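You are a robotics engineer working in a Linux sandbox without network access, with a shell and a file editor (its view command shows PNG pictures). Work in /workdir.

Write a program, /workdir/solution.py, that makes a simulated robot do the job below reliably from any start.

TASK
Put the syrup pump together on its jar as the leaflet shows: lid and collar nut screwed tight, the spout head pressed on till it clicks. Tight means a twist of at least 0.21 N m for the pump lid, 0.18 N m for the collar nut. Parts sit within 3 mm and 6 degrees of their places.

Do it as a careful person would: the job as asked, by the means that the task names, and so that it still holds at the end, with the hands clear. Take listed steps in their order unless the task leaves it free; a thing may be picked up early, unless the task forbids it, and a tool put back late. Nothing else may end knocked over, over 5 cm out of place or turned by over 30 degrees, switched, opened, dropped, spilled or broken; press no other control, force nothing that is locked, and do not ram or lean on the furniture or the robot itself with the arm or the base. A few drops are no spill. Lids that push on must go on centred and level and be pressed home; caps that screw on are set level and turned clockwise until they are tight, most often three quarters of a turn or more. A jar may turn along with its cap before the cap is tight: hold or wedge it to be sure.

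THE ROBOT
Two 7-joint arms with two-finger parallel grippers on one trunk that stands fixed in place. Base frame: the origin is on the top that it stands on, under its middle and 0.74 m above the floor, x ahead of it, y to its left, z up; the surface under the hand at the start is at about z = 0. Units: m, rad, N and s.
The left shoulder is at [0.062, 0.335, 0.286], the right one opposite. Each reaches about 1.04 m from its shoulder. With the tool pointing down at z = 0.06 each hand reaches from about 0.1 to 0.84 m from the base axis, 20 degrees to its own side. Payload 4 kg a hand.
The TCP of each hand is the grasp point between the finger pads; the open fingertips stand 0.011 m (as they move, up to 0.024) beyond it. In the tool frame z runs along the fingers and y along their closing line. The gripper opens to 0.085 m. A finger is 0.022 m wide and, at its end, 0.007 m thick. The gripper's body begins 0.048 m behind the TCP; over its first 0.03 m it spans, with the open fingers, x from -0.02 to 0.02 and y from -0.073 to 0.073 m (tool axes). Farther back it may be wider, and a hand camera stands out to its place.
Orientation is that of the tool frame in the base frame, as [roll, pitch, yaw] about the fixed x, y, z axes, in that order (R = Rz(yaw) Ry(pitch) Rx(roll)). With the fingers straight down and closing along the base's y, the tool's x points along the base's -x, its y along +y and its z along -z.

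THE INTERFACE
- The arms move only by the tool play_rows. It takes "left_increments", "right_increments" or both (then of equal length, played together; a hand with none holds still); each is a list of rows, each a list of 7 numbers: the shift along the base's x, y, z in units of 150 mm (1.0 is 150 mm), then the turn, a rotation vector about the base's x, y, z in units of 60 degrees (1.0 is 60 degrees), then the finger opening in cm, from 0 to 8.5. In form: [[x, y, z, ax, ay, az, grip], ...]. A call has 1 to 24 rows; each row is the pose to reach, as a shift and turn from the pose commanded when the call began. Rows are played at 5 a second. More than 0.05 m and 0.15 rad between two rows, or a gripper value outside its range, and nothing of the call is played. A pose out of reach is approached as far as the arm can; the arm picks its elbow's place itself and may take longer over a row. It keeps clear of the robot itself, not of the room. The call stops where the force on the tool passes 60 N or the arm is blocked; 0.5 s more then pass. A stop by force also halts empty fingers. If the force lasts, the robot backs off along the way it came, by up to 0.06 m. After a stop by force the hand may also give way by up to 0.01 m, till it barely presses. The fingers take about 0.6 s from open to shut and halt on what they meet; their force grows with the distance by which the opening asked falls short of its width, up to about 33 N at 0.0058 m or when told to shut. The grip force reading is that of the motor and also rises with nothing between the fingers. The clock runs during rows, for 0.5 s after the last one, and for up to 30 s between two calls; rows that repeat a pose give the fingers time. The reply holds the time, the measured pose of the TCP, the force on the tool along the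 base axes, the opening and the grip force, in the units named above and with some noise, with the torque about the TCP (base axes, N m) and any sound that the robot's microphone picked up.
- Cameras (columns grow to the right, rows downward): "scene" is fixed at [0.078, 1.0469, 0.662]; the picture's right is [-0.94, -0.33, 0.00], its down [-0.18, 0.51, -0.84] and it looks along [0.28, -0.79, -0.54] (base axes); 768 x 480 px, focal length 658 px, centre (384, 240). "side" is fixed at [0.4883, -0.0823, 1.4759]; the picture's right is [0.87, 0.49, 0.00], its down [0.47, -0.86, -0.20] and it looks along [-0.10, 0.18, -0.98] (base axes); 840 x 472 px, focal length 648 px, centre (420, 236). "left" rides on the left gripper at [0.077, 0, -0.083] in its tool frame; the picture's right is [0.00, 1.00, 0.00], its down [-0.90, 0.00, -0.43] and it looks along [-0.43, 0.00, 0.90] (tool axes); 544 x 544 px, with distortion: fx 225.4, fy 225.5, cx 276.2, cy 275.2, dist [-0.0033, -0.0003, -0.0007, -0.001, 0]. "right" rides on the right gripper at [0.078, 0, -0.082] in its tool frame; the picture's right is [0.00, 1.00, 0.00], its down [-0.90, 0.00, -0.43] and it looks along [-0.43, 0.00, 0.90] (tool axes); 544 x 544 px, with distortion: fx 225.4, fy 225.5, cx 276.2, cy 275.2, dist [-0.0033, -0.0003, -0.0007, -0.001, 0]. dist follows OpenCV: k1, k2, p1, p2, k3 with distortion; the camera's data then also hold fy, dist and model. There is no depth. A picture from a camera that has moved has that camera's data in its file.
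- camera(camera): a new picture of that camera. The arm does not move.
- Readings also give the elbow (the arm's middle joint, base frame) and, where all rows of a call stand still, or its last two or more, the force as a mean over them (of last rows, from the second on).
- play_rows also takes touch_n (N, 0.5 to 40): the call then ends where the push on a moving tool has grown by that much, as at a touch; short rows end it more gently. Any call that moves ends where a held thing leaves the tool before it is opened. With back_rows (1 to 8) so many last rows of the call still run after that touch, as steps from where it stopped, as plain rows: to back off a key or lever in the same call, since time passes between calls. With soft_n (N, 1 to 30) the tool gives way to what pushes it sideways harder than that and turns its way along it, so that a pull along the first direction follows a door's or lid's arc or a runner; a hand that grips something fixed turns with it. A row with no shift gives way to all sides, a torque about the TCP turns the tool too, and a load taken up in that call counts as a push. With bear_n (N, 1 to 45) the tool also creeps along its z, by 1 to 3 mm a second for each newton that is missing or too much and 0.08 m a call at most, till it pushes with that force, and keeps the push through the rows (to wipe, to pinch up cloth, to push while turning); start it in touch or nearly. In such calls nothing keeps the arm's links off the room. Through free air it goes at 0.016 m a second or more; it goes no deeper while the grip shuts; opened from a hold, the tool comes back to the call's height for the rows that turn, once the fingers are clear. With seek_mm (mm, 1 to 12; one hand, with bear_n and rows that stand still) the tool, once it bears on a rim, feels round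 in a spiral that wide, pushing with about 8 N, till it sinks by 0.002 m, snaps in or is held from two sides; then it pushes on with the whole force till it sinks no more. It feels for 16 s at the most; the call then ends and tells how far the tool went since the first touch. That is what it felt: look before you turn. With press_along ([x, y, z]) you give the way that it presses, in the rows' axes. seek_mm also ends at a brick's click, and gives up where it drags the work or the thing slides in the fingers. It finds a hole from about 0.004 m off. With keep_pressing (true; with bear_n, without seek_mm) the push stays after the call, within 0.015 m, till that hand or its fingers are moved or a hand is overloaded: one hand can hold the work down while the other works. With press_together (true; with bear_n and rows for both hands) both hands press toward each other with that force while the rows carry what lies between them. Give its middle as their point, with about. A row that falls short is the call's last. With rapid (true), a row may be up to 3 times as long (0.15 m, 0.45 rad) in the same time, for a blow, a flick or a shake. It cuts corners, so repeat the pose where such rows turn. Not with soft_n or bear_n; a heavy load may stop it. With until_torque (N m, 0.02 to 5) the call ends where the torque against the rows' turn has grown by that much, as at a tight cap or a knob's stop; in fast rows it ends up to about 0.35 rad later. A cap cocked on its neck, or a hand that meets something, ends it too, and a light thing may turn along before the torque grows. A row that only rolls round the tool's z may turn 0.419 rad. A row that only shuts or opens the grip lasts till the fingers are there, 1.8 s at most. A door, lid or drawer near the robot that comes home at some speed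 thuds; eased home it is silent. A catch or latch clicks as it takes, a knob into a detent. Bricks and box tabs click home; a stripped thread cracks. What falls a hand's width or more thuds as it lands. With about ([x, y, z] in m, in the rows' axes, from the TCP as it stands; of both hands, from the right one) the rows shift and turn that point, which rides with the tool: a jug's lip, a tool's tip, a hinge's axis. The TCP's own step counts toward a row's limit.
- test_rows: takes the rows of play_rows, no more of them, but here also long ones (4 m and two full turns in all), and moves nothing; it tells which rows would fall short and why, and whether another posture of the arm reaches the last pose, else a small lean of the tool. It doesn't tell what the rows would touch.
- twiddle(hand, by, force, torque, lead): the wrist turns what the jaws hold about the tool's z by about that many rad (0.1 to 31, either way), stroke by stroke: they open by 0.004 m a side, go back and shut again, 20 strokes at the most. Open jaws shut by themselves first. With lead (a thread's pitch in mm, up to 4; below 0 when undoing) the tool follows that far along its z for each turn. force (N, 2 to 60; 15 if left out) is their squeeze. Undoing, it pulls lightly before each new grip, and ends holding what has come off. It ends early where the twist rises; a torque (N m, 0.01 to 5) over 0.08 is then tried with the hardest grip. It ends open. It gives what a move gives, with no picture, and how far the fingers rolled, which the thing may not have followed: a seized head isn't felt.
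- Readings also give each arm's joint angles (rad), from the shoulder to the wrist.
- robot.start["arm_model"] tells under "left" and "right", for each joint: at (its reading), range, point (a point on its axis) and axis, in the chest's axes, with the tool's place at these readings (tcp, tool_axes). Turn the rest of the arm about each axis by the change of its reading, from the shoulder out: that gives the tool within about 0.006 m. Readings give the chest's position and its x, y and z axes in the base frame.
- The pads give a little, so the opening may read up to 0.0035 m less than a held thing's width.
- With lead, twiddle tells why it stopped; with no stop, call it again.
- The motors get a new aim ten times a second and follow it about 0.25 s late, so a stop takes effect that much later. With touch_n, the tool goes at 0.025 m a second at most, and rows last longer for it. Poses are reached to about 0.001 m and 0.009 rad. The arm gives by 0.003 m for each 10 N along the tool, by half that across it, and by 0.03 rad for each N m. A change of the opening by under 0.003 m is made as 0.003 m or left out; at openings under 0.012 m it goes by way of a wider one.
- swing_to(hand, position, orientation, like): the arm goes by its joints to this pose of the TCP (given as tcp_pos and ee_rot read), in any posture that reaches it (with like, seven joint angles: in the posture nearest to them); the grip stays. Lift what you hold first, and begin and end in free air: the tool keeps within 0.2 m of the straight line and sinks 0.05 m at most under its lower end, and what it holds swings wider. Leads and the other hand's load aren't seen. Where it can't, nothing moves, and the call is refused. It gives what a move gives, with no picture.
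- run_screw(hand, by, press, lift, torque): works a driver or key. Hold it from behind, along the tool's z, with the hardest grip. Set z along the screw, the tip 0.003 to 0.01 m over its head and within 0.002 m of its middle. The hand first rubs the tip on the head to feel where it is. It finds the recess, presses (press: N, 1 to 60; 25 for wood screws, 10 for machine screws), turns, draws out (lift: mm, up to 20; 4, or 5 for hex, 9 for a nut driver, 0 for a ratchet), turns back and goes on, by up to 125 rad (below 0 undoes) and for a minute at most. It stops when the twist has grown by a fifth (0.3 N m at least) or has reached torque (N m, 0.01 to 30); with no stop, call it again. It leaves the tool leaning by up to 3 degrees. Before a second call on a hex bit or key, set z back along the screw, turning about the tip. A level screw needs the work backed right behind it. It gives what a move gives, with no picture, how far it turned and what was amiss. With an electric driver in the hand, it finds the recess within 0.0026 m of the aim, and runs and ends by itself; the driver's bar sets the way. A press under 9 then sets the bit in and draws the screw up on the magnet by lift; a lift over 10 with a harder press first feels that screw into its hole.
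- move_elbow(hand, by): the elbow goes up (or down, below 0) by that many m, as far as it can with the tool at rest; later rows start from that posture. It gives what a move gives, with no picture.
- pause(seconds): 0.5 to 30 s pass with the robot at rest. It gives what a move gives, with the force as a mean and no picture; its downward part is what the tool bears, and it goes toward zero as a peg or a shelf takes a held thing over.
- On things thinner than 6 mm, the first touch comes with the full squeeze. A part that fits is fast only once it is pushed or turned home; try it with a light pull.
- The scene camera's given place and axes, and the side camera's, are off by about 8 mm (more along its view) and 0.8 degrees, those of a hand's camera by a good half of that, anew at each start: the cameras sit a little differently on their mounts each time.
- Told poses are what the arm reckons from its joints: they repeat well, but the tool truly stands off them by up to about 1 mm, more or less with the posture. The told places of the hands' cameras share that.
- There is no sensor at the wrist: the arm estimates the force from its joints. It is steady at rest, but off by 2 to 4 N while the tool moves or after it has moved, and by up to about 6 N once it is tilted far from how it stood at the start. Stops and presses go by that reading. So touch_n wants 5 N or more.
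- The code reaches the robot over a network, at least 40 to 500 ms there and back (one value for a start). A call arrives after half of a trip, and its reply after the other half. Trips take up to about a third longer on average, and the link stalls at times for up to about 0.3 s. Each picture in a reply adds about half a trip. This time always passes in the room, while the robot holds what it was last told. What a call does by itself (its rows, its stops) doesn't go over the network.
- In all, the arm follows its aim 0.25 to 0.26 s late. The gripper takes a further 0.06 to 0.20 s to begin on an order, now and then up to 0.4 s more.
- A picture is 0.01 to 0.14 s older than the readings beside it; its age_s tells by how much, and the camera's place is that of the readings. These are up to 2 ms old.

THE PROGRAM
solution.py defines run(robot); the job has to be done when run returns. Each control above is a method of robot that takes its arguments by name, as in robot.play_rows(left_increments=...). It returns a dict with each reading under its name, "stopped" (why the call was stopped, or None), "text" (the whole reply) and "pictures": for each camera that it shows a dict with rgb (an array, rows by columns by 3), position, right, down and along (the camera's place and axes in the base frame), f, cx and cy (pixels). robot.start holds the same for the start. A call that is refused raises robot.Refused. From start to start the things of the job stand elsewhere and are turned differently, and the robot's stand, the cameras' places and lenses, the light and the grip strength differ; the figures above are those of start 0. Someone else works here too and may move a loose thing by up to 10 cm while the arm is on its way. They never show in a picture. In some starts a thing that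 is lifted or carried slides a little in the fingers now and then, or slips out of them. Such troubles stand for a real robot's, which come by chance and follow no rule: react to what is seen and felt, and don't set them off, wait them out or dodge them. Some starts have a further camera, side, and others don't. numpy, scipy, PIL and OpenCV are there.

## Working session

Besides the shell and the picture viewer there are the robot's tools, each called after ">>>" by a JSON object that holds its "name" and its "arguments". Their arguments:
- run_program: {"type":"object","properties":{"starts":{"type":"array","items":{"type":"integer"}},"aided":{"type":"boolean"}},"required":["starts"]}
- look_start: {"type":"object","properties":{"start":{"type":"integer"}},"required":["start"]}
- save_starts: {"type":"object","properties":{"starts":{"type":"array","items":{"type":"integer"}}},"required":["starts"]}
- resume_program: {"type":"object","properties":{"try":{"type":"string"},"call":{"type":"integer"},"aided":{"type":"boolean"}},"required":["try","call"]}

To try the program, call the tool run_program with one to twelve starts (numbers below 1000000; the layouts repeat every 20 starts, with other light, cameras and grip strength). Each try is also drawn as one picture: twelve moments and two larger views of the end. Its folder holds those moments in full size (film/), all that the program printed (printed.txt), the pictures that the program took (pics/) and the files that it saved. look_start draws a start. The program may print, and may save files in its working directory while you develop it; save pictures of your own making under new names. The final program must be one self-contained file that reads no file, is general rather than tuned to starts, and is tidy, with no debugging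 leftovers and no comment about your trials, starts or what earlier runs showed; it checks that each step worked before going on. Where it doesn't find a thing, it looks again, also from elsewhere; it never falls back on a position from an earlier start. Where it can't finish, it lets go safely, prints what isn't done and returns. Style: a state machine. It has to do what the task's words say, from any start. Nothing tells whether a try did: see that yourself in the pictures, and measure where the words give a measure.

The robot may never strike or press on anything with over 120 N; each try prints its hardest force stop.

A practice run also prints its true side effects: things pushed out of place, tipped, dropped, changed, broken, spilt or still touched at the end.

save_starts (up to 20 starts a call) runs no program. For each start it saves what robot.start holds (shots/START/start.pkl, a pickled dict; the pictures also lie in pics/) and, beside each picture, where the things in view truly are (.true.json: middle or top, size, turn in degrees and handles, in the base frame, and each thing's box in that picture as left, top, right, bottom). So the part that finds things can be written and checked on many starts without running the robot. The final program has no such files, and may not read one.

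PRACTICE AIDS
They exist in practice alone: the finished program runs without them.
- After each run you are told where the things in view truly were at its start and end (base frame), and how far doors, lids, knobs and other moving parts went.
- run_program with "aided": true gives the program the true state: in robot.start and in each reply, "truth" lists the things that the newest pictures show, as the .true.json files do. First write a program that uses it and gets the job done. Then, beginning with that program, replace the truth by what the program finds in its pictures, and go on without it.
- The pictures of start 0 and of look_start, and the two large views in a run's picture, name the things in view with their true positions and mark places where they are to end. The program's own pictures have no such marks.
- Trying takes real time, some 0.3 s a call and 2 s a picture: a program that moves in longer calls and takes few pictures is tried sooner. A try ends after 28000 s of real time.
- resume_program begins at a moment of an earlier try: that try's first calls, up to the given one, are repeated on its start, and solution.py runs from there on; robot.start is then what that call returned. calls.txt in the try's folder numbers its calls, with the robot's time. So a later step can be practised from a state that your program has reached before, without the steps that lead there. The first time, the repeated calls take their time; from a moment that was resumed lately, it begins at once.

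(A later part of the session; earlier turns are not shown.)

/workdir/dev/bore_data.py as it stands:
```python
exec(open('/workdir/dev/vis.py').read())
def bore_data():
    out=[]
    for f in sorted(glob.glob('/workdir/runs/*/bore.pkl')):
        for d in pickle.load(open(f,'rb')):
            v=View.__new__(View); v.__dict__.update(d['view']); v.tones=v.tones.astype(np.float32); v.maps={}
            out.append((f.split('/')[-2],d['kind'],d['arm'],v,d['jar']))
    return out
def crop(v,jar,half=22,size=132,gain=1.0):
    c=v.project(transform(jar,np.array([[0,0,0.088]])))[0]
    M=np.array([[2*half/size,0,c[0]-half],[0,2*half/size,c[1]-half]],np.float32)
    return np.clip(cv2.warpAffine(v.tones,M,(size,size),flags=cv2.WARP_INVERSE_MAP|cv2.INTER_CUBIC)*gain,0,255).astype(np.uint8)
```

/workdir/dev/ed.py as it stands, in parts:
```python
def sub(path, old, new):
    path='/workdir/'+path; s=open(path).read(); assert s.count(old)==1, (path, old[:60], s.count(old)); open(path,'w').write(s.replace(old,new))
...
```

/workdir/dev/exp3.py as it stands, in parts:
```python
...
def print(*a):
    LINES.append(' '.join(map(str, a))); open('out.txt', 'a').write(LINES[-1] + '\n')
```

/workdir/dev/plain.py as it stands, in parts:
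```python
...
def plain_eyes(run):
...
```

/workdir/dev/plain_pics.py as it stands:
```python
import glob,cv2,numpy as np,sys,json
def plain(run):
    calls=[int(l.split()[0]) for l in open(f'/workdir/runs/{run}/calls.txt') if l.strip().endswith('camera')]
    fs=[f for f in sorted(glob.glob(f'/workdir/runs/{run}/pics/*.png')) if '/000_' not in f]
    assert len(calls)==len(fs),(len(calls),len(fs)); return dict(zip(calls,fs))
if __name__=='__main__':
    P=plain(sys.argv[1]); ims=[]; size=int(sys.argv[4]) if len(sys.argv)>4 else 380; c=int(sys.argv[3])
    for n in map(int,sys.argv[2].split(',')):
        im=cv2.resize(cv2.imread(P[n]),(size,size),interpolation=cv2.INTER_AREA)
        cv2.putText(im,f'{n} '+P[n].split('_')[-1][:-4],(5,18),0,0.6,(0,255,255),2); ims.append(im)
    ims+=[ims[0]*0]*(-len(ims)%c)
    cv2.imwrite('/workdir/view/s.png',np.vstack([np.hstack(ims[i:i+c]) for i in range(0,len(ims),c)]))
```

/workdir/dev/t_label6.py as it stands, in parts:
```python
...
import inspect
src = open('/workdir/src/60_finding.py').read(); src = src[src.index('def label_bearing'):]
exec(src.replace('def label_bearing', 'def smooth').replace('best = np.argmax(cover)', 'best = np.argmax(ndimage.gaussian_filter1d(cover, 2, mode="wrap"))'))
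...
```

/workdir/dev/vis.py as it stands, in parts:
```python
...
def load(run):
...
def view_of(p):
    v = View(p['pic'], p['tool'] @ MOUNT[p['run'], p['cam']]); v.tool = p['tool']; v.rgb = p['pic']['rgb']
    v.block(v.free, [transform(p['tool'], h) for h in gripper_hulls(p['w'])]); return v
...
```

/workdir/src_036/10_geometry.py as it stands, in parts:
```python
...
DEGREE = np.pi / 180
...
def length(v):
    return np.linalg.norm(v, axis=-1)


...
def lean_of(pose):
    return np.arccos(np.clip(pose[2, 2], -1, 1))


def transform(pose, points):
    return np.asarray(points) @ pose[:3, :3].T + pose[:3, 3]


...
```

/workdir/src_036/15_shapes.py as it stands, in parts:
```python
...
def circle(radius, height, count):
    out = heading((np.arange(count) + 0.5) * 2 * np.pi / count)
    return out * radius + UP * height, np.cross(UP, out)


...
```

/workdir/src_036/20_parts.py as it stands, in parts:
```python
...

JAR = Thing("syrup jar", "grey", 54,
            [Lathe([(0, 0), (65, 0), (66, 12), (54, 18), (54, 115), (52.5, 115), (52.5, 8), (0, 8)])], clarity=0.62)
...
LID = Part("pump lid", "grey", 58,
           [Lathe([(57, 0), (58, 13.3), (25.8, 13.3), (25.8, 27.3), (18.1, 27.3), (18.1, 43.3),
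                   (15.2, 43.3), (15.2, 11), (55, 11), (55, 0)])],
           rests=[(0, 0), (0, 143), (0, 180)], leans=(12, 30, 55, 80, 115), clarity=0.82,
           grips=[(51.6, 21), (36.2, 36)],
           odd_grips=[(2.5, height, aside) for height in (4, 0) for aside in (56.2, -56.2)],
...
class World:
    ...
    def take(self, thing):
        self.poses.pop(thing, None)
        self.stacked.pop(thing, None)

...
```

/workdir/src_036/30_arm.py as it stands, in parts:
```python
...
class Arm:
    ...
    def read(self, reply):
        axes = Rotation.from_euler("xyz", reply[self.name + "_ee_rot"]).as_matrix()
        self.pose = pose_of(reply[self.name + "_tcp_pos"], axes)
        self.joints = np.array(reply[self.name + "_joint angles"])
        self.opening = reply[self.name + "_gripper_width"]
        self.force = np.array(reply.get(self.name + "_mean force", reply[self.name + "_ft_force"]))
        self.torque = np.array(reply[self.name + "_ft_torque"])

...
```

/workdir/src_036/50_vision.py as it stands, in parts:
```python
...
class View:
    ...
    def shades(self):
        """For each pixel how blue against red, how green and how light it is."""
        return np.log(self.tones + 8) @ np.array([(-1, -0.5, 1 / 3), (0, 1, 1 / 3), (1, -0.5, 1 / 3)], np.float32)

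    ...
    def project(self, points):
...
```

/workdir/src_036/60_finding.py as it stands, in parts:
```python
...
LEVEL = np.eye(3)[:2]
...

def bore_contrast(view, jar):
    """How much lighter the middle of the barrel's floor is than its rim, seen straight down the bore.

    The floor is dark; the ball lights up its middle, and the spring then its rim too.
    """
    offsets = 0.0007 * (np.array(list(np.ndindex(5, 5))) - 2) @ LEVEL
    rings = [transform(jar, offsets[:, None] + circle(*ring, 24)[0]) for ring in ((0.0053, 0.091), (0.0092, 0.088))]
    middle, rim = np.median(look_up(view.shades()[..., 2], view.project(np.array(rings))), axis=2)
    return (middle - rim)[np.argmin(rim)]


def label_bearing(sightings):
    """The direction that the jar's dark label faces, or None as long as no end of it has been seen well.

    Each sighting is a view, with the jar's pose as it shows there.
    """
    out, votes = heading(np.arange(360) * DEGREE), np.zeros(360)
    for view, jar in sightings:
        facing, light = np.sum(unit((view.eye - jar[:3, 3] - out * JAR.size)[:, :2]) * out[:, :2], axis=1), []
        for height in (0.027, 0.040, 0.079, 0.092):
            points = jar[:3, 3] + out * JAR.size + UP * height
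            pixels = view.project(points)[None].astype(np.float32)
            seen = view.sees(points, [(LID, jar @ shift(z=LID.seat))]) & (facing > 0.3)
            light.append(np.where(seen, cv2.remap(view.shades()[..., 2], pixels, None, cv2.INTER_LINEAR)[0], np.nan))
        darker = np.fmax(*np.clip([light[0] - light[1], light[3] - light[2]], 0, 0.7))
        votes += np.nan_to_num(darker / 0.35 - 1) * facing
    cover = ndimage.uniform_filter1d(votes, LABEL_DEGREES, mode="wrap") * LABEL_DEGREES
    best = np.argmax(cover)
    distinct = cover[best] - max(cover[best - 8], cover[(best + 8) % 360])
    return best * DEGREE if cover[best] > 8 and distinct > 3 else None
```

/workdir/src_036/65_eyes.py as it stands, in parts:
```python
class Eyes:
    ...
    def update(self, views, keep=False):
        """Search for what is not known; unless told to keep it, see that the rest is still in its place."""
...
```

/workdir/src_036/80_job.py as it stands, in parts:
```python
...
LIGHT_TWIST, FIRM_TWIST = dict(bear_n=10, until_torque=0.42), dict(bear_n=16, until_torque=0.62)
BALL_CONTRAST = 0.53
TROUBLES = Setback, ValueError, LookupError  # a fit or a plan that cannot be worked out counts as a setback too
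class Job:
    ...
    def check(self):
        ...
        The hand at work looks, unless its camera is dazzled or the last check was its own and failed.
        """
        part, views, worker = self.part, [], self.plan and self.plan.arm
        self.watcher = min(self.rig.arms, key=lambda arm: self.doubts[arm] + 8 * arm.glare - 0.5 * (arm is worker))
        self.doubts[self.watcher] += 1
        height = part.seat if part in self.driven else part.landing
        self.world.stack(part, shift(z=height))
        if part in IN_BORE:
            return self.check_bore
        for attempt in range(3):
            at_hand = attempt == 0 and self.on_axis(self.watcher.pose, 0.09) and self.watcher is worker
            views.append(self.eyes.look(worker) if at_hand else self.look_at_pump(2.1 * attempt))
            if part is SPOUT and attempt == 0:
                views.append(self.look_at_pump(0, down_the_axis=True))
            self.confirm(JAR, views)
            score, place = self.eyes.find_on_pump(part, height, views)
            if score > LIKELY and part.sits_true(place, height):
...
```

View /workdir/view/s.png

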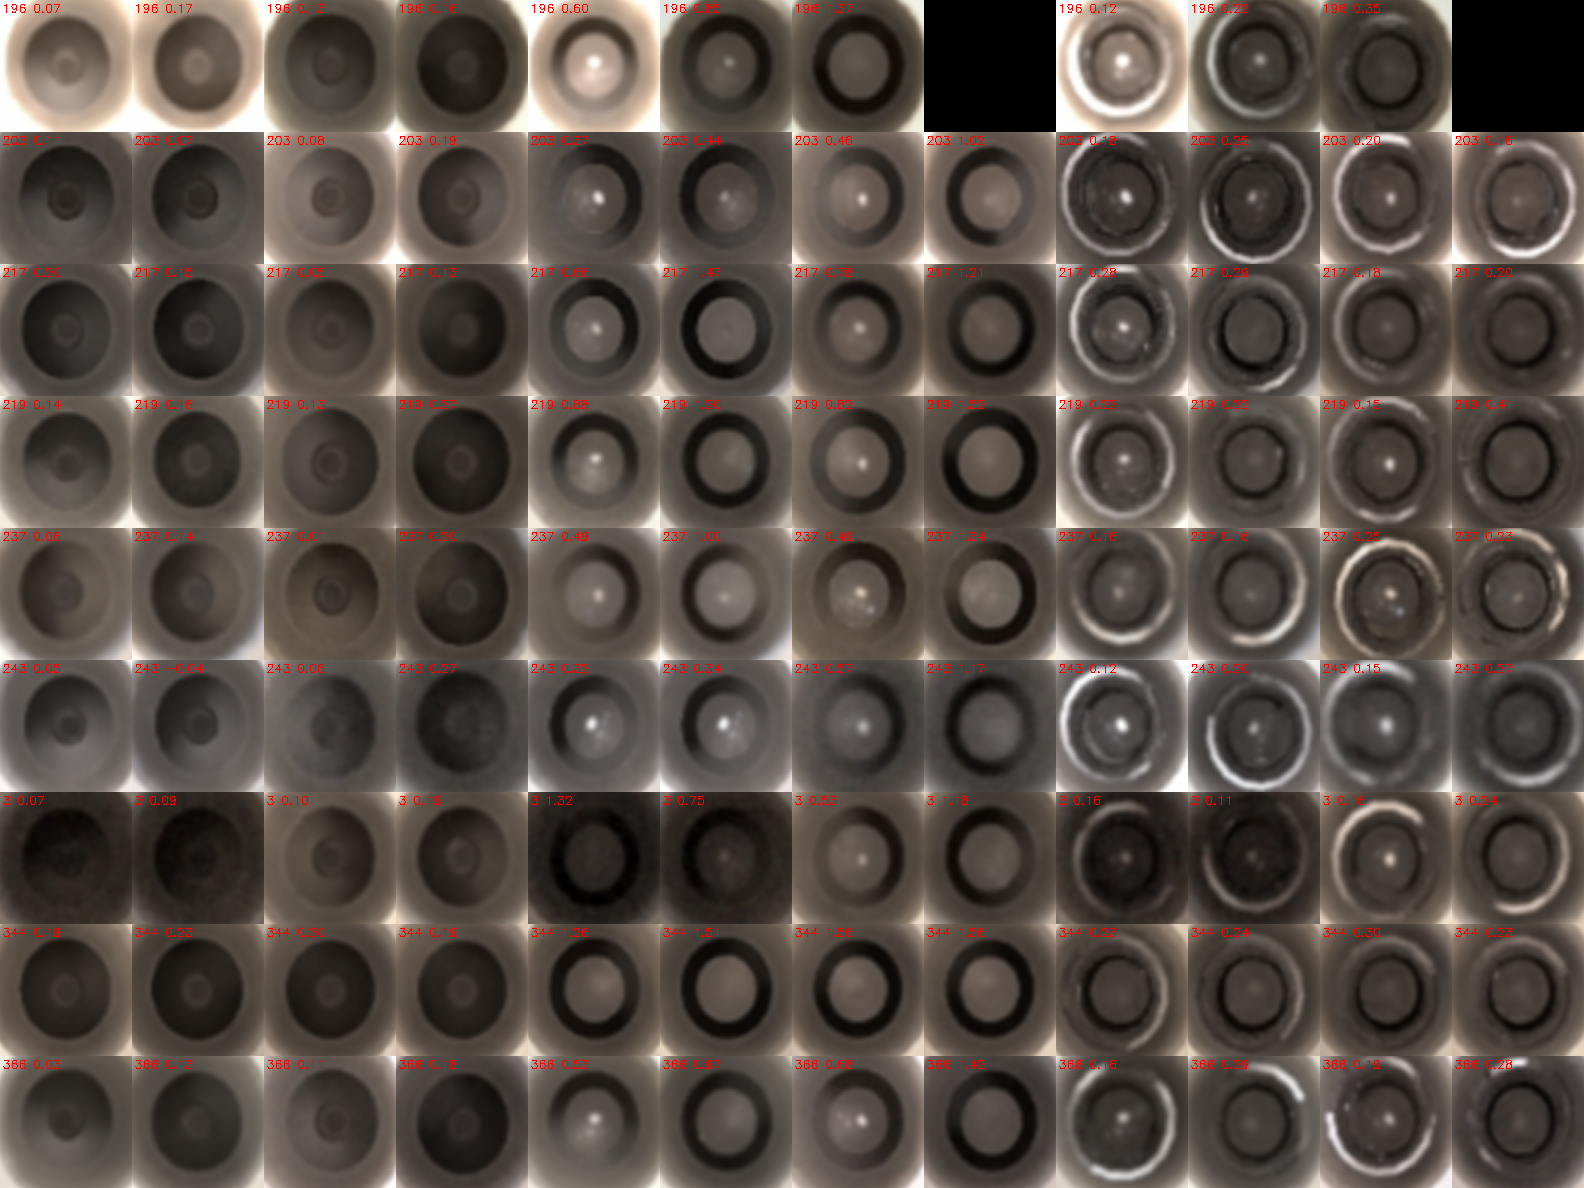

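```bash
cd /workdir && export OMP_NUM_THREADS=1 && cat > /tmp/a.py <<'E'
exec(open('/workdir/dev/bore_data.py').read())
D=bore_data()
def polar(v,jar,radii,z,off=np.zeros(3),n=24):
    pts=np.array([transform(jar,off+circle(r,z,n)[0]) for r in radii])
    return cv2.remap(np.ascontiguousarray(v.shades()[...,2]),v.project(pts).astype(np.float32),None,cv2.INTER_LINEAR)
R=np.arange(0,0.0151,0.0005)
np.set_printoptions(linewidth=250,precision=2,suppress=True)
offs=0.0005*(np.array(list(np.ndindex(7,7)))-3)@LEVEL
rows={k:[] for k in('empty','ball','spring')}
for run,kind,arm,v,jar in D:
    sh=np.ascontiguousarray(v.shades()[...,2]); 
    pts=np.array([[transform(jar,o+circle(r,0.089,24)[0]) for r in R] for o in offs])
    P=cv2.remap(sh,v.project(pts).reshape(-1,24,2).astype(np.float32),None,cv2.INTER_LINEAR).reshape(len(offs),len(R),24)
    e=np.sum(np.diff(P.mean(axis=2),axis=1)[:,10:]**2,axis=1); b=np.argmax(e); p=P[b]
    rows[kind].append((run[9:],offs[b][:2]*1000,p,v.eye-jar[:3,3]))
ims=[]
for k in rows:
    print(k)
    for run,o,p,eye in rows[k][::4]: print(' ',run,o,(eye*1000).round(), (p.mean(axis=1)-p[8:11].mean())[::2])
    ims.append(np.hstack([np.pad(np.clip(128+150*(p-p[8:11].mean()),0,255),((0,1),(0,1))) for _,_,p,_ in rows[k]]+[np.zeros((32,25))]*(36-len(rows[k]))))
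im=np.vstack([np.vstack([i[:,:450],i[:,450:]]) for i in ims]).astype(np.uint8)
cv2.imwrite('/workdir/view/s.png',cv2.resize(im,None,fx=3.5,fy=5,interpolation=cv2.INTER_NEAREST))
E
python3 /tmp/a.py
```

```text
empty
  196 [0. 0.] [ -2.  -0. 275.] [-0.1  -0.09 -0.03  0.01 -0.01  0.01  0.01 -0.02 -0.04 -0.07 -0.03  0.21  0.35  0.38  0.44  0.52]
  203 [0. 0.] [ -0.  -1. 261.] [-0.18 -0.2  -0.14 -0.04 -0.11  0.11  0.12  0.08  0.03 -0.01 -0.02  0.29  0.39  0.38  0.4   0.43]
  217 [0. 0.] [ -1.  -1. 271.] [ 0.13  0.12  0.15  0.19  0.03 -0.02 -0.05 -0.09 -0.13 -0.17 -0.18  0.21  0.44  0.41  0.42  0.46]
  219 [0. 0.] [ -1.  -1. 275.] [-0.13 -0.13 -0.07 -0.01 -0.02  0.02  0.01 -0.01 -0.04 -0.06 -0.04  0.24  0.39  0.4   0.43  0.47]
  237 [ 0.  -0.5] [  0.  -0. 270.] [-0.05 -0.05 -0.03 -0.03 -0.03  0.03  0.03 -0.   -0.04 -0.07 -0.05  0.16  0.3   0.3   0.31  0.35]
  243 [-0.5  0. ] [ -1.   1. 272.] [-0.22 -0.22 -0.15 -0.06 -0.06  0.06  0.07  0.03 -0.   -0.03 -0.    0.24  0.33  0.31  0.32  0.35]
  3 [0. 0.] [ -0.  -1. 273.] [-0.07 -0.08 -0.02  0.02 -0.02  0.02  0.02 -0.02 -0.08 -0.12 -0.05  0.26  0.41  0.4   0.41  0.45]
  344 [0. 0.] [ -0.   1. 270.] [ 0.15  0.15  0.18  0.19  0.03 -0.02 -0.05 -0.09 -0.13 -0.18 -0.17  0.25  0.54  0.55  0.59  0.65]
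  366 [0.5 0. ] [  1.   3. 269.] [-0.21 -0.2  -0.14 -0.1  -0.06  0.06  0.07  0.05  0.02 -0.01  0.02  0.23  0.36  0.37  0.4   0.47]
ball
  196 [0.5 0. ] [  0.  -2. 274.] [ 0.36  0.31  0.16  0.06  0.02 -0.02 -0.07 -0.29 -0.6  -0.67 -0.51 -0.23 -0.09 -0.05  0.01  0.1 ]
  203 [0. 0.] [ -0.  -1. 262.] [ 0.48  0.37  0.17  0.08  0.02 -0.02 -0.05 -0.19 -0.55 -0.55 -0.53 -0.23 -0.04 -0.03  0.01  0.07]
  217 [0. 0.] [  0.  -1. 270.] [ 0.02  0.03  0.03  0.03  0.01 -0.01 -0.02 -0.35 -1.18 -1.23 -1.21 -0.55 -0.21 -0.24 -0.22 -0.16]
  219 [0. 0.] [ -2.  -1. 276.] [ 0.12  0.1   0.06  0.03  0.01 -0.01 -0.05 -0.35 -1.   -1.18 -1.06 -0.5  -0.18 -0.16 -0.12 -0.06]
  237 [ 0.5 -0.5] [  0.   1. 270.] [ 0.25  0.18  0.07  0.03  0.01 -0.01 -0.06 -0.32 -0.76 -0.88 -0.68 -0.37 -0.23 -0.21 -0.19 -0.13]
  243 [ 0.  -0.5] [  0.   1. 272.] [ 0.77  0.58  0.21  0.06  0.02 -0.02 -0.07 -0.28 -0.53 -0.56 -0.45 -0.18 -0.08 -0.08 -0.05 -0.01]
  3 [0. 0.] [ -1.  -1. 273.] [ 0.4   0.33  0.18  0.07  0.01 -0.01 -0.06 -0.24 -0.62 -0.77 -0.7  -0.34 -0.13 -0.12 -0.08 -0.02]
  344 [0. 0.] [  0.   0. 269.] [ 0.08  0.07  0.05  0.03  0.01 -0.01 -0.03 -0.38 -1.27 -1.46 -1.32 -0.59 -0.23 -0.23 -0.19 -0.12]
  366 [0. 0.] [ -1.   1. 269.] [ 0.1   0.09  0.07  0.04  0.01 -0.01 -0.04 -0.29 -0.82 -0.97 -0.85 -0.39 -0.13 -0.09 -0.04  0.03]
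spring
  196 [0.5 0. ] [ -0.  -2. 275.] [ 0.63  0.54  0.34  0.13  0.02 -0.02 -0.05 -0.22 -0.39 -0.16  0.13  0.36  0.39  0.27  0.26  0.34]
  203 [1. 1.] [  0.  -2. 261.] [ 0.31  0.38  0.33  0.18  0.02 -0.02 -0.04 -0.15 -0.31 -0.25 -0.05  0.27  0.78  0.54  0.26  0.32]
  217 [0.5 0. ] [ -0.  -1. 271.] [ 0.12  0.09  0.05  0.03  0.01 -0.01 -0.02 -0.41 -0.88 -0.39 -0.06  0.06  0.17  0.13  0.03  0.07]
  219 [0. 0.] [ -1.  -1. 275.] [ 0.19  0.15  0.09  0.03  0.   -0.   -0.05 -0.36 -0.64 -0.26 -0.02  0.09  0.12  0.14  0.14  0.19]
  237 [-0.5 -1. ] [  1.  -0. 269.] [ 0.17  0.17  0.12  0.05  0.01 -0.01 -0.09 -0.31 -0.48 -0.2   0.09  0.31  0.37  0.2   0.06  0.08]
  243 [1.  1.5] [ -1.  -0. 272.] [ 0.36  0.38  0.29  0.11  0.01 -0.01 -0.01 -0.09 -0.29 -0.24 -0.03  0.39  0.69  0.5   0.23  0.26]
  3 [-0.5  0. ] [ -1.   0. 273.] [ 0.59  0.47  0.27  0.08  0.   -0.   -0.05 -0.21 -0.33 -0.12  0.11  0.44  0.58  0.37  0.25  0.29]
  344 [1. 0.] [  1.   1. 270.] [ 0.15  0.14  0.11  0.06  0.01 -0.01 -0.04 -0.43 -0.83 -0.32 -0.04  0.13  0.14  0.01  0.05  0.12]
  366 [0.  0.5] [ -1.   2. 270.] [ 0.19  0.17  0.11  0.05  0.01 -0.01 -0.03 -0.28 -0.55 -0.22  0.02  0.24  0.33  0.27  0.24  0.3 ]
```

View /workdir/view/s.png

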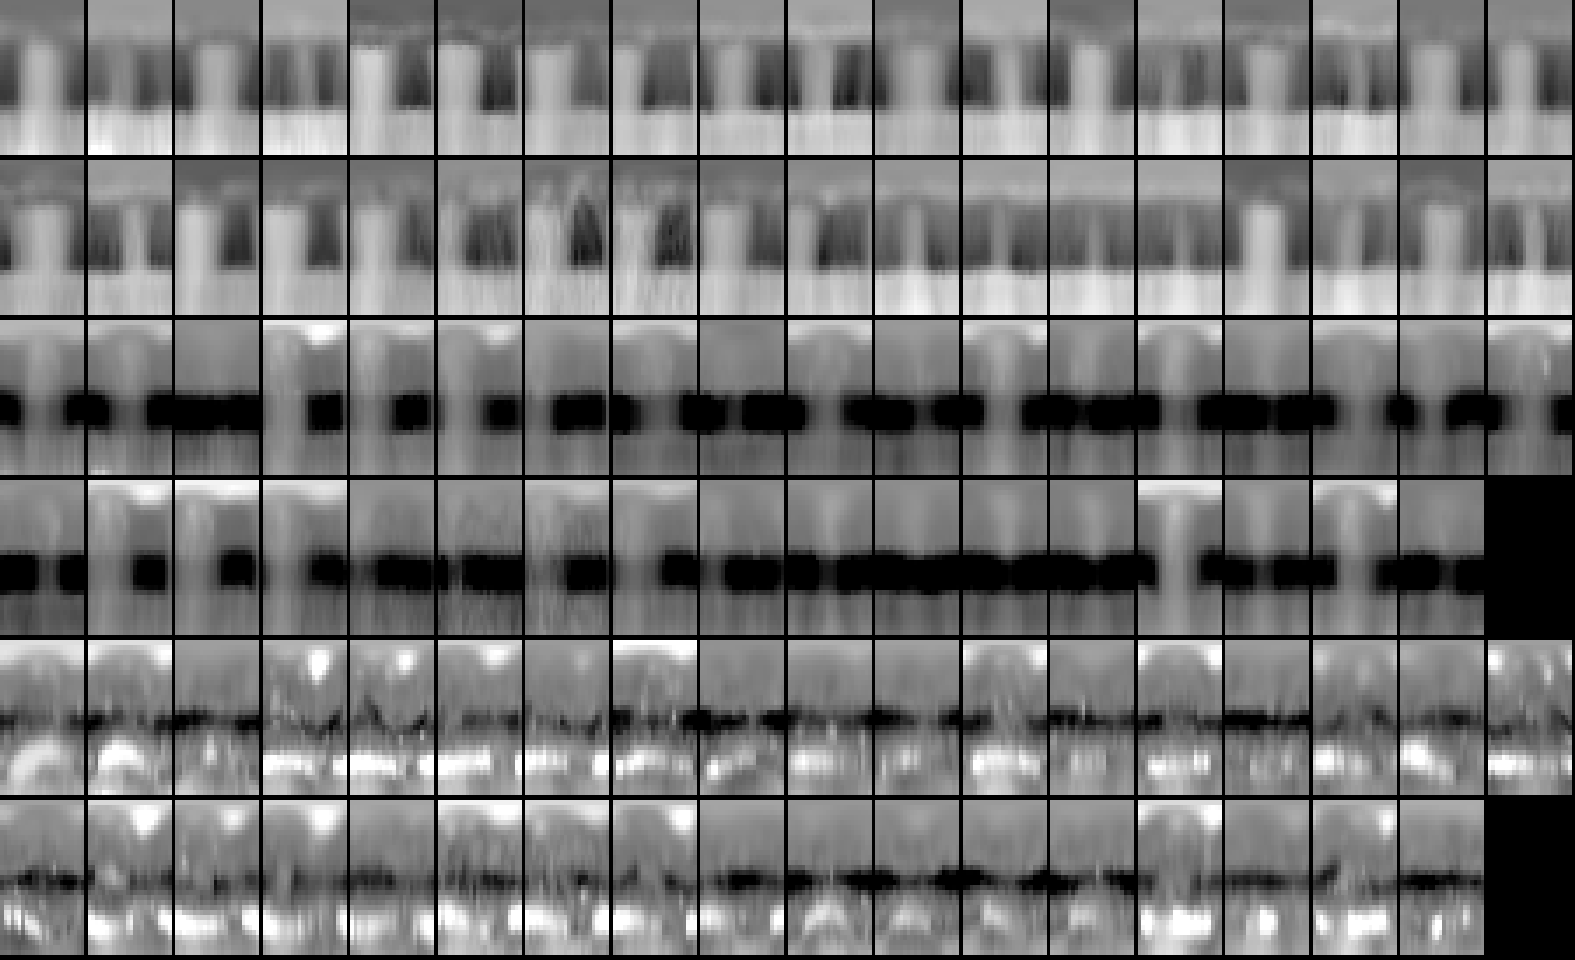

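```bash
cd /workdir && export OMP_NUM_THREADS=1 && cat > /tmp/a.py <<'E'
exec(open('/workdir/dev/bore_data.py').read())
D=bore_data()
R=np.arange(0.004,0.0131,0.00025); ix=lambda r:int(round((r/1000-0.004)/0.00025))
offs=0.0005*(np.array(list(np.ndindex(9,9)))-4)@LEVEL
data=[]
for run,kind,arm,v,jar in D:
    sh=np.ascontiguousarray(v.shades()[...,2]); 
    pts=np.array([[transform(jar,o+circle(r,0.089,24)[0]) for r in R] for o in offs])
    P=cv2.remap(sh,v.project(pts).reshape(-1,24,2).astype(np.float32),None,cv2.INTER_LINEAR).reshape(len(offs),len(R),24)
    data.append((kind,P))
res=[]
for rin in (4.5,5,5.5,6):
  for rout in ((8.5,),(9,),(9.25,),(9.5,),(9.75,),(9,9.75),(8.5,10),(9,10),(8.25,9,9.75)):
    for how in ('min','mean'):
      for q in (50,65,75,85,'mean'):
        for pick in ('max','dark8','dark'):
            vals={k:[] for k in('empty','ball','spring')}
            for kind,P in data:
                out=P[:,[ix(r) for r in rout]]; out=out.max(axis=1) if how=='min' else out.mean(axis=1)
                d=P[:,ix(rin)]-out
                c=d.mean(axis=1) if q=='mean' else np.percentile(d,q,axis=1)
                b=np.argmax(c) if pick=='max' else np.argmin(P[:,ix(8)].mean(axis=1)) if pick=='dark8' else np.argmin(out.mean(axis=1))
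                vals[kind].append(c[b])
            lo=min(vals['ball']); hi=max(max(vals['empty']),max(vals['spring']))
            res.append((lo/max(hi,0.05),lo-hi,rin,rout,how,q,pick,lo,max(vals['empty']),max(vals['spring'])))
for key in (0,1):
    res.sort(key=lambda r:-r[key])
    for r in res[:12]: print('ratio %.2f gap %.2f'%r[:2],r[2:7],'ball>=%.2f empty<=%.2f spring<=%.2f'%r[7:])
    print()
E
python3 /tmp/a.py
```

```text
ratio 2.90 gap 0.27 (6, (8.25, 9, 9.75), 'min', 'mean', 'max') ball>=0.41 empty<=0.14 spring<=0.13
ratio 2.90 gap 0.27 (6, (8.25, 9, 9.75), 'min', 'mean', 'dark') ball>=0.41 empty<=0.14 spring<=0.12
ratio 2.85 gap 0.27 (6, (8.5, 10), 'min', 'mean', 'max') ball>=0.41 empty<=0.14 spring<=0.07
ratio 2.83 gap 0.26 (6, (8.5, 10), 'min', 'mean', 'dark') ball>=0.41 empty<=0.14 spring<=0.06
ratio 2.62 gap 0.26 (5.5, (8.5, 10), 'min', 'mean', 'max') ball>=0.42 empty<=0.16 spring<=0.11
ratio 2.62 gap 0.26 (5.5, (8.5, 10), 'min', 'mean', 'dark') ball>=0.42 empty<=0.16 spring<=0.09
ratio 2.47 gap 0.25 (6, (9, 10), 'min', 'mean', 'max') ball>=0.41 empty<=0.17 spring<=0.08
ratio 2.47 gap 0.25 (6, (9, 10), 'min', 'mean', 'dark') ball>=0.41 empty<=0.17 spring<=0.08
ratio 2.45 gap 0.26 (5, (8.5, 10), 'min', 'mean', 'max') ball>=0.43 empty<=0.18 spring<=0.15
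ratio 2.45 gap 0.26 (5, (8.5, 10), 'min', 'mean', 'dark') ball>=0.43 empty<=0.18 spring<=0.15
ratio 2.38 gap 0.33 (5, (8.5, 10), 'min', 65, 'dark') ball>=0.58 empty<=0.23 spring<=0.24
ratio 2.36 gap 0.24 (5.5, (8.25, 9, 9.75), 'min', 'mean', 'max') ball>=0.42 empty<=0.16 spring<=0.18

ratio 2.38 gap 0.33 (5, (8.5, 10), 'min', 65, 'dark') ball>=0.58 empty<=0.23 spring<=0.24
ratio 1.80 gap 0.31 (5, (8.5, 10), 'min', 75, 'dark') ball>=0.69 empty<=0.29 spring<=0.38
ratio 2.19 gap 0.30 (5.5, (8.5, 10), 'min', 65, 'dark') ball>=0.56 empty<=0.21 spring<=0.25
ratio 1.74 gap 0.30 (4.5, (8.5, 10), 'min', 75, 'dark') ball>=0.71 empty<=0.35 spring<=0.41
ratio 1.78 gap 0.30 (5.5, (8.5, 10), 'min', 75, 'dark') ball>=0.68 empty<=0.22 spring<=0.38
ratio 1.76 gap 0.29 (6, (8.5, 10), 'min', 75, 'dark') ball>=0.67 empty<=0.20 spring<=0.38
ratio 2.04 gap 0.28 (6, (8.5, 10), 'min', 65, 'dark') ball>=0.54 empty<=0.19 spring<=0.27
ratio 1.98 gap 0.27 (5, (9, 10), 'min', 65, 'dark') ball>=0.56 empty<=0.26 spring<=0.28
ratio 2.90 gap 0.27 (6, (8.25, 9, 9.75), 'min', 'mean', 'max') ball>=0.41 empty<=0.14 spring<=0.13
ratio 2.90 gap 0.27 (6, (8.25, 9, 9.75), 'min', 'mean', 'dark') ball>=0.41 empty<=0.14 spring<=0.12
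ratio 1.98 gap 0.27 (5.5, (9, 10), 'min', 65, 'dark') ball>=0.54 empty<=0.24 spring<=0.27
ratio 1.80 gap 0.27 (4.5, (8.5, 10), 'min', 65, 'dark') ball>=0.60 empty<=0.33 spring<=0.27
```

```bash
cd /workdir && ls dev | tr '\n' ' '; for f in dev/t_bore*.py; do echo "--- $f"; cat $f | cut -c1-220; done; cat dev/vis.py | cut -c1-200; ls runs/*/log.pkl | wc -l
```

```text
askew.py bore_data.py bore_try.py cand.pkl cand0.pkl cand1.pkl cand2.pkl common.py drop.py ed.py exp1.py exp2.py exp3.py geo.py geofit.py grip.pkl gripfit.py held.pkl held0.pkl held1.pkl joint.py joint2.pkl kin0.py label_try.py lib0.py log.sh mock.py mount.pkl mount0.npy mount1.npy old_parts.py plain.py plain_pics.py presets.py rank0.pkl rank1.pkl replay.py resume.py resume_data.py show.py t_131.py t_150.py t_150b.py t_150c.py t_151.py t_152.py t_196.py t_196b.py t_196c.py t_209.py t_224.py t_231.py t_231b.py t_att.py t_bore_plain.py t_cand.py t_cand2.py t_cand3.py t_carry.py t_close.py t_confirm.py t_dazzle.py t_expo.py t_expo2.py t_false.py t_first.py t_flip.py t_glare.py t_hand.py t_held.py t_held2.py t_ik.py t_ik2.py t_ik3.py t_label.py t_label2.py t_label3.py t_label4.py t_label5.py t_label6.py t_lay.py t_leaf.py t_lid.py t_lidlean.py t_miss.py t_miss2.py t_miss3.py t_mock.py t_mount.py t_mover.py t_near.py t_onpump.py t_onpump2.py t_over.py t_rank.py t_rank2.py t_rank3.py t_sights.py t_slide.py t_slips.py t_sp2.py t_spout.py t_spout2.py t_sum.py t_surv_clear.py t_survey.py t_survey2.py t_there.py t_tight.py t_tip.py t_why.py t_yaw.py vis.py wrap.py --- dev/t_bore_plain.py
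exec(open('/workdir/dev/vis.py').read())
import json
from plain_pics import plain
rows = []
for spec in sys.argv[1:]:
    run, x, y = spec.split(','); jar = np.array([float(x), float(y), 0.0]); ims = []
    for call, f in plain(run).items():
        p = json.load(open(f[:-4] + '.json')); p['rgb'] = cv2.imread(f)[..., ::-1].copy()
        if length((np.array(p['position']) - jar)[:2]) < 0.017 and p['position'][2] < 0.33:
            v = View(p, camera_pose(p)); v.rgb = p['rgb']
            ims.append(crop(v, v.project(jar + UP * 0.12), 44, 300, text=f'{run[-3:]} call {call}'))
    rows.append(np.hstack((ims + [np.zeros((300, 300, 3), np.uint8)] * 4)[:4]))
cv2.imwrite('/workdir/view/bore.png', np.vstack(rows)[..., ::-1])
"""Offline helpers: exec the sources, load logged pictures, draw overlays."""
import glob, pickle, sys, os, time
for _f in sorted(glob.glob(os.environ.get('SRC','/workdir/src')+'/*.py')): exec(compile(open(_f).read(), _f, 'exec'))
exec(open('/workdir/dev/common.py').read())
sys.path.insert(0, '/workdir/dev')
from show import pics, sheet, label
np.set_printoptions(precision=2, suppress=True, linewidth=170)
RUNS = sorted(os.path.basename(d) for d in glob.glob('/workdir/runs/009_*') + glob.glob('/workdir/runs/010_*'))
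def tool_of(p):
    l, c = p['last'], p['cam']
    return pose_of(l[c + '_tcp_pos'], Rotation.from_euler('xyz', l[c + '_ee_rot']).as_matrix())
def crop(view, centre, half, size=400, marks=(), text=''):
    k = size / (2 * half); c = np.array(centre, float)
    M = np.array([[k, 0, size / 2 - k * c[0]], [0, k, size / 2 - k * c[1]]])
    im = cv2.warpAffine(view.rgb, M, (size, size), flags=cv2.INTER_CUBIC)
    for px, col in marks:
        for q in px: cv2.circle(im, tuple(np.rint((np.clip(k * (q - c) + size / 2, -999, 9999)) * 16).astype(int).tolist()), 14, col, -1, cv2.LINE_AA, 4)
    return label(im, text)
def overlay(view, shapes, pose, size=400, text='', pad=1.25, screens=()):
    P, px, n = view.edges(shapes, pose, screens)
    h = view.project(transform(pose, np.vstack([x for s in shapes for x in s.hulls]))); lo, hi = np.clip(h.min(0), 0, 544), np.clip(h.max(0), 0, 544)
    return crop(view, (lo + hi) / 2, max(8, pad * (hi - lo).max() / 2), size, [(px, (0, 255, 255))], text)
MOUNT = pickle.load(open('/workdir/dev/mount.pkl', 'rb')); _TOLD = {}
def load(run):
    P = pics(run); st = pickle.load(open(f'/workdir/runs/{run}/log.pkl', 'rb'))[0]['reply']
    for c in ('left', 'right'):
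        _TOLD[run, c] = inverse(tool_of(dict(last=st, cam=c))) @ camera_pose(st['pictures'][c])
        if (run, c) not in MOUNT:
            MOUNT[run, c] = find_mount([st['pictures'][c]] + [p['pic'] for p in P if p['cam'] == c and p['last'][c + '_gripper_width'] > 0.084][:4], _TOLD[run, c])
            pickle.dump(MOUNT, open('/workdir/dev/mount.pkl', 'wb'))
    for i, p in enumerate(P):
        p['run'], p['i'] = run, i; p['tool'] = camera_pose(p['pic']) @ inverse(_TOLD[run, p['cam']]); p['w'] = p['last'][p['cam'] + '_gripper_width']
        p['T'] = {t['name']: t for t in p['truth'] or []}
    return P
def view_of(p):
    v = View(p['pic'], p['tool'] @ MOUNT[p['run'], p['cam']]); v.tool = p['tool']; v.rgb = p['pic']['rgb']
    v.block(v.free, [transform(p['tool'], h) for h in gripper_hulls(p['w'])]); return v
def true_pose(p, name):
    T = truth_pose(p['T'][name])
    if name == 'pump barrel' and T[2, 2] < 0: T = T @ shift(z=0.139) @ turn(x=np.pi)
    return T
_WOOD = {}
def full_view(p, P):
    v = view_of(p); k = p['run'], p['cam']
    if k not in _WOOD: _WOOD[k] = wood_shade([view_of(q) for q in P if q['cam'] == p['cam'] and (q['tag'].startswith('survey') or q['tag'] == '')])
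    v.wood = _WOOD[k]; return v
def error(thing, T, U):
    d = (transform(T, thing.centre) - transform(U, thing.centre)) * 1000
    a = np.arccos(np.clip(T[:3, 2] @ U[:3, 2], -1, 1)) / DEGREE if thing.round or thing is SPRING else length(gap(T, U)[1]) / DEGREE
    return np.r_[d, a]

class FakeRig:
    def __init__(s, run):
        st = pickle.load(open(f'/workdir/runs/{run}/log.pkl', 'rb'))[0]['reply']
        s.robot = type('R', (), dict(start=st))(); s.arms = [Arm(n, st) for n in ('left', 'right')]
    def picture(s, arm): return s.p['pic']
    def other(s, arm): return s.arms[arm is s.arms[0]]
def eyes_for(run):
    P = load(run); rig = FakeRig(run); world = World(rig.arms); eyes = Eyes(rig, world)
    for a in rig.arms: eyes.mounts[a] = MOUNT[run, a.name]
    def shot(p):
        for a in rig.arms: a.read(p['last'])
        rig.p = p; arm = rig.arms[p['cam'] == 'right']; return arm, eyes.shoot(arm)
    def look(p):
        arm, sh = shot(p); v = eyes.develop(arm, [sh])[0]; v.rgb = p['pic']['rgb']; return v
    for a in rig.arms: eyes.develop(a, [shot(p)[1] for p in P if p['cam'] == a.name and (p['tag'].startswith('survey') or p['tag'] == '')][:4])
    return P, eyes, look

def set_world(W, p):
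    w = p['world']; W.poses = {PARTS[n]: T.copy() for n, T in w['poses'].items()}; W.stacked = {PARTS[n]: T for n, T in w['stacked'].items()}; W.top = w['top']
    if LEAFLET in W.poses and W.top is not None: W.place_wall()
def groups(P, prefix):
    out = []
    for p in P:
        if p['tag'].startswith(prefix):
            if out and out[-1][-1]['i'] == p['i'] - 1: out[-1].append(p)
            else: out.append([p])
    return out
51
```

```bash
cd /workdir && export OMP_NUM_THREADS=1 && cat dev/ed.py && python3 - <<'E'
exec(open('dev/ed.py').read())
s=open('src/60_finding.py').read()
a=s.index('def bore_contrast'); b=s.index('def label_bearing')
new='''def bore_contrast(view, jar):
    """How much lighter the middle of the barrel's floor is than a broad band round it, seen straight down the bore.

    The floor is dark; the ball lights up its middle, and the spring then the outside of the band too.
    """
    offsets = 0.0005 * (np.array(list(np.ndindex(9, 9))) - 4) @ LEVEL
    rings = [transform(jar, offsets[:, None] + circle(radius, 0.089, 24)[0]) for radius in (0.006, 0.0085, 0.01)]
    middle, *band = [cv2.remap(view.shades()[..., 2], view.project(ring).astype(np.float32), None, cv2.INTER_LINEAR)
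                     for ring in rings]
    return (middle - np.maximum(*band)).mean(axis=1).max()


'''
open('src/60_finding.py','w').write(s[:a]+new+s[b:])
sub('src/80_job.py','BALL_CONTRAST = 0.53','BALL_CONTRAST = 0.26')
E
cat > /tmp/a.py <<'E'
exec(open('/workdir/dev/bore_data.py').read())
vals={}
for run,kind,arm,v,jar in bore_data(): vals.setdefault(kind,[]).append(bore_contrast(v,jar))
for k in vals: print(k,np.sort(vals[k]))
vals={}
for f in sorted(glob.glob('/workdir/runs/*/log.pkl')):
    run=f.split('/')[-2]
    try: P=load(run)
    except Exception as e: print(run,'skip',e); continue
    for p in P:
        if 'check_bore' in p['tag'] and p.get('world') and 'syrup jar' in p['world']['poses']:
            jar=p['world']['poses']['syrup jar']; v=view_of(p)
            if length((v.eye-jar[:3,3])[:2])>0.02: continue
            vals.setdefault(p['tag'],[]).append((round(float(bore_contrast(v,jar)),2),run[4:].replace('start','')))
for k in vals: print(k,sorted(vals[k]))
E
python3 /tmp/a.py
```

```text
def sub(path, old, new):
    path='/workdir/'+path; s=open(path).read(); assert s.count(old)==1, (path, old[:60], s.count(old)); open(path,'w').write(s.replace(old,new))
def block(path, start, end, new):
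    path='/workdir/'+path; s=open(path).read(); a=s.index(start); b=s.index(end,a) if end else len(s); open(path,'w').write(s[:a]+new+s[b:])
empty [-0.02  0.    0.01  0.02  0.05  0.05  0.05  0.05  0.06  0.06  0.06  0.07  0.07  0.07  0.07  0.08  0.08  0.08  0.08  0.08  0.08  0.08  0.09  0.09  0.09  0.09  0.09  0.09
  0.1   0.1   0.1   0.1   0.11  0.12  0.13  0.14]
ball [0.41 0.41 0.41 0.45 0.45 0.47 0.48 0.49 0.49 0.52 0.52 0.57 0.58 0.61 0.62 0.67 0.68 0.69 0.72 0.72 0.78 0.8  0.91 0.96 1.01 1.01 1.05 1.05 1.13 1.16 1.18 1.24 1.24
 1.28 1.29]
spring [-0.16 -0.15 -0.15 -0.13 -0.08 -0.08 -0.08 -0.07 -0.06 -0.04 -0.04 -0.03 -0.03 -0.03 -0.02 -0.02 -0.01 -0.01 -0.01 -0.01 -0.    0.    0.01  0.02  0.02  0.02  0.02  0.03
  0.04  0.05  0.06  0.06  0.06  0.07  0.07]
004_start9 skip 'reply'
006_start1 skip 'reply'
006_start12 skip 'reply'
006_start16 skip 'reply'
006_start5 skip 'reply'
008_start8 skip 'left'
check_bore valve ball [(0.07, '180'), (0.08, '180'), (0.43, '179'), (0.46, '157'), (0.53, '155'), (0.53, '177'), (0.59, '176'), (0.63, '160'), (0.68, '149'), (0.68, '150'), (0.68, '196'), (0.72, '153'), (0.75, '175'), (0.77, '351'), (0.78, '178'), (0.79, '148'), (0.79, '174'), (0.8, '151'), (0.81, '163'), (0.83, '378'), (0.85, '157'), (0.85, '181'), (0.9, '373'), (0.91, '152'), (0.91, '177'), (0.92, '155'), (0.99, '137'), (1.01, '172'), (1.04, '3'), (1.1, '161'), (1.18, '162'), (1.26, '183'), (1.32, '134'), (1.32, '182'), (1.37, '362'), (1.39, '173')]
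check_bore pump spring [(-0.12, '153'), (-0.11, '175'), (-0.11, '196'), (-0.09, '149'), (-0.09, '179'), (-0.08, '378'), (-0.07, '162'), (-0.07, '173'), (-0.05, '157'), (-0.05, '178'), (-0.05, '181'), (-0.03, '152'), (-0.03, '160'), (-0.03, '161'), (-0.03, '177'), (-0.02, '163'), (-0.02, '172'), (-0.01, '134'), (0.0, '155'), (-0.0, '183'), (0.02, '150'), (0.03, '3'), (0.03, '351'), (0.04, '137'), (0.04, '176'), (0.05, '182'), (0.05, '362'), (0.07, '148'), (0.08, '373'), (0.13, '151'), (0.13, '174'), (0.55, '176'), (0.58, '151'), (0.85, '150'), (0.85, '150'), (0.88, '151'), (1.07, '176'), (1.29, '183'), (1.55, '174'), (1.57, '174'), (1.61, '183')]
```

```bash
cd /workdir && export OMP_NUM_THREADS=1 && for r in 031_start180 031_start176 027_start151 027_start150 031_start183 031_start174; do echo "== $r"; grep -n -B1 -A16 "is not in the barrel" runs/$r/out.txt | grep -E "not in the barrel|slipped|pump spring \[|valve ball \[|valve ball MISS|spring MISS" | cut -c1-150 | head -4; done; grep camera runs/048_start322/calls.txt | awk '{printf "%s ",$1}'; echo; cat > dev/t_322.py <<'E'
exec(open('/workdir/dev/vis.py').read()); exec(open('/workdir/dev/plain.py').read())
calls, eyes, looks = plain_eyes('048_start322'); W = eyes.world
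V = looks(calls[:8]); eyes.update(V)
def show():
    for t in (JAR, LID): print('  ', t.name, (W.poses[t][:3, 3] * 1000, round(lean_of(W.poses[t]) / DEGREE, 1)) if t in W.poses else 'MISSING')
show(); J = W.poses[JAR]; before = dict(W.poses)
for lo, hi in ((49, 76), (92, 120)):
    V = looks([c for c in calls if lo <= c <= hi]); print(len(V), 'views')
    W.poses = dict(before); W.take(LID); eyes.misses = [(JAR, J)]
    for t in (JAR, LID):
        for finds in eyes.finds(t, V):
            print(t.name, [(round(float(s), 2), (p[:3, 3] * 1000).round(1).tolist(), round(lean_of(p) / DEGREE, 1)) for s, p in sorted(finds, key=score_of)[::-1][:3]])
    eyes.update(V); show()
E
python3 dev/t_322.py
```

```text
== 031_start180
117:check: the valve ball is not in the barrel
130-       pump spring [542.7 -59.4  -0.3] err [ 1.7  0.6 -0.8] 0.0deg
131-       valve ball MISSING no truth
== 031_start176
140:check: the pump spring is not in the barrel
153-       pump spring MISSING no truth
154-       valve ball [372.   17.   84.4] err [1.  0.  0.4] 0.0deg
== 027_start151
144:check: the pump spring is not in the barrel
157-       pump spring MISSING no truth
158-       valve ball [339.8  76.   84.5] err [-0.2  1.   0.5] 0.0deg
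== 027_start150
130:check: the pump spring is not in the barrel
143-       pump spring MISSING no truth
144-       valve ball [352.9 222.2  83.4] err [ 0.9  0.2 -0.6] 0.0deg
== 031_start183
149:check: the pump spring is not in the barrel
162-       pump spring [486.4 -61.5 118. ] err [ 0.4  0.5 -0.5] 0.0deg
163-       valve ball [ 489.9 -105.8   83.9] err [-0.1  1.2 -0.1] 0.0deg
== 031_start174
115:check: the pump spring is not in the barrel
128-       pump spring [149.7  38.8 117.7] err [ -2.3 -10.2  -0.8] 0.0deg
129-       valve ball [170.4  73.3  83.8] err [-0.6 -6.7 -1.2] 0.0deg
3 6 9 12 15 18 21 24 28 31 38 41 48 53 57 60 63 67 70 73 76 80 83 86 89 92 96 100 103 106 110 114 117 120 123 127 131 135 139 143 147 150 154 158 161 165 169 173 176 180 184 187 190 193 197 201 205 209 
   syrup jar (array([484.98,   9.46,  -0.19]), np.float64(0.0))
   pump lid (array([ 725.58, -112.75,   -0.08]), np.float64(0.0))
8 views
syrup jar [(0.77, [485.0, 9.3, -0.0], np.float64(0.0))]
syrup jar [(0.77, [485.0, 9.3, -0.0], np.float64(0.0))]
syrup jar []
syrup jar [(0.49, [597.5, -305.5, -0.0], np.float64(0.0))]
syrup jar []
syrup jar [(0.18, [-125.0, -247.7, 0.0], np.float64(0.0))]
pump lid [(0.28, [487.8, 10.2, 111.6], np.float64(1.8))]
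pump lid [(0.48, [601.1, -306.3, 0.0], np.float64(0.0)), (0.47, [601.3, -306.3, 0.0], np.float64(0.0)), (0.46, [587.0, -301.7, 45.5], np.float64(143.0))]
pump lid [(0.41, [-95.8, -65.4, 44.4], np.float64(43.9)), (0.14, [-6.7, -37.3, 45.5], np.float64(143.0))]
pump lid [(0.23, [603.7, -451.8, 55.6], np.float64(76.5)), (0.22, [576.1, -486.8, 45.5], np.float64(143.0))]
pump lid [(0.4, [-95.3, 200.0, 45.0], np.float64(43.9)), (0.28, [-123.6, 192.7, 45.5], np.float64(143.0)), (0.28, [-123.6, 192.7, 45.5], np.float64(143.0))]
pump lid []
   syrup jar (array([485.02,   9.31,  -0.02]), np.float64(0.0))
   pump lid MISSING
9 views
syrup jar [(0.71, [485.3, 9.6, -0.1], np.float64(0.0))]
syrup jar [(0.71, [485.3, 9.6, -0.1], np.float64(0.0))]
syrup jar []
syrup jar [(0.17, [-130.5, 165.0, 0.0], np.float64(0.0))]
syrup jar [(0.49, [596.6, -305.7, -0.0], np.float64(0.0))]
syrup jar [(0.18, [-124.3, -247.4, -0.0], np.float64(0.0))]
pump lid [(0.25, [487.1, 11.0, 113.0], np.float64(2.9))]
pump lid [(0.48, [602.6, -306.3, 0.0], np.float64(0.0)), (0.46, [602.6, -305.0, 10.4], np.float64(9.3)), (0.46, [586.8, -300.9, 45.5], np.float64(143.0))]
pump lid [(0.42, [-95.7, -89.8, 44.2], np.float64(43.9))]
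pump lid [(0.31, [603.5, -477.9, 58.1], np.float64(115.7)), (0.23, [604.2, -452.3, 55.7], np.float64(77.2)), (0.22, [577.6, -485.9, 45.5], np.float64(143.0))]
pump lid [(0.3, [929.0, -243.0, 45.5], np.float64(143.0)), (0.28, [937.4, -243.6, 45.5], np.float64(143.0)), (0.28, [928.6, -242.2, 45.5], np.float64(143.0))]
pump lid [(0.44, [-99.8, 221.6, 43.1], np.float64(46.0)), (0.43, [-99.2, 191.2, 43.6], np.float64(46.0)), (0.27, [-122.6, 191.9, 45.5], np.float64(143.0))]
   syrup jar MISSING
   pump lid MISSING
```

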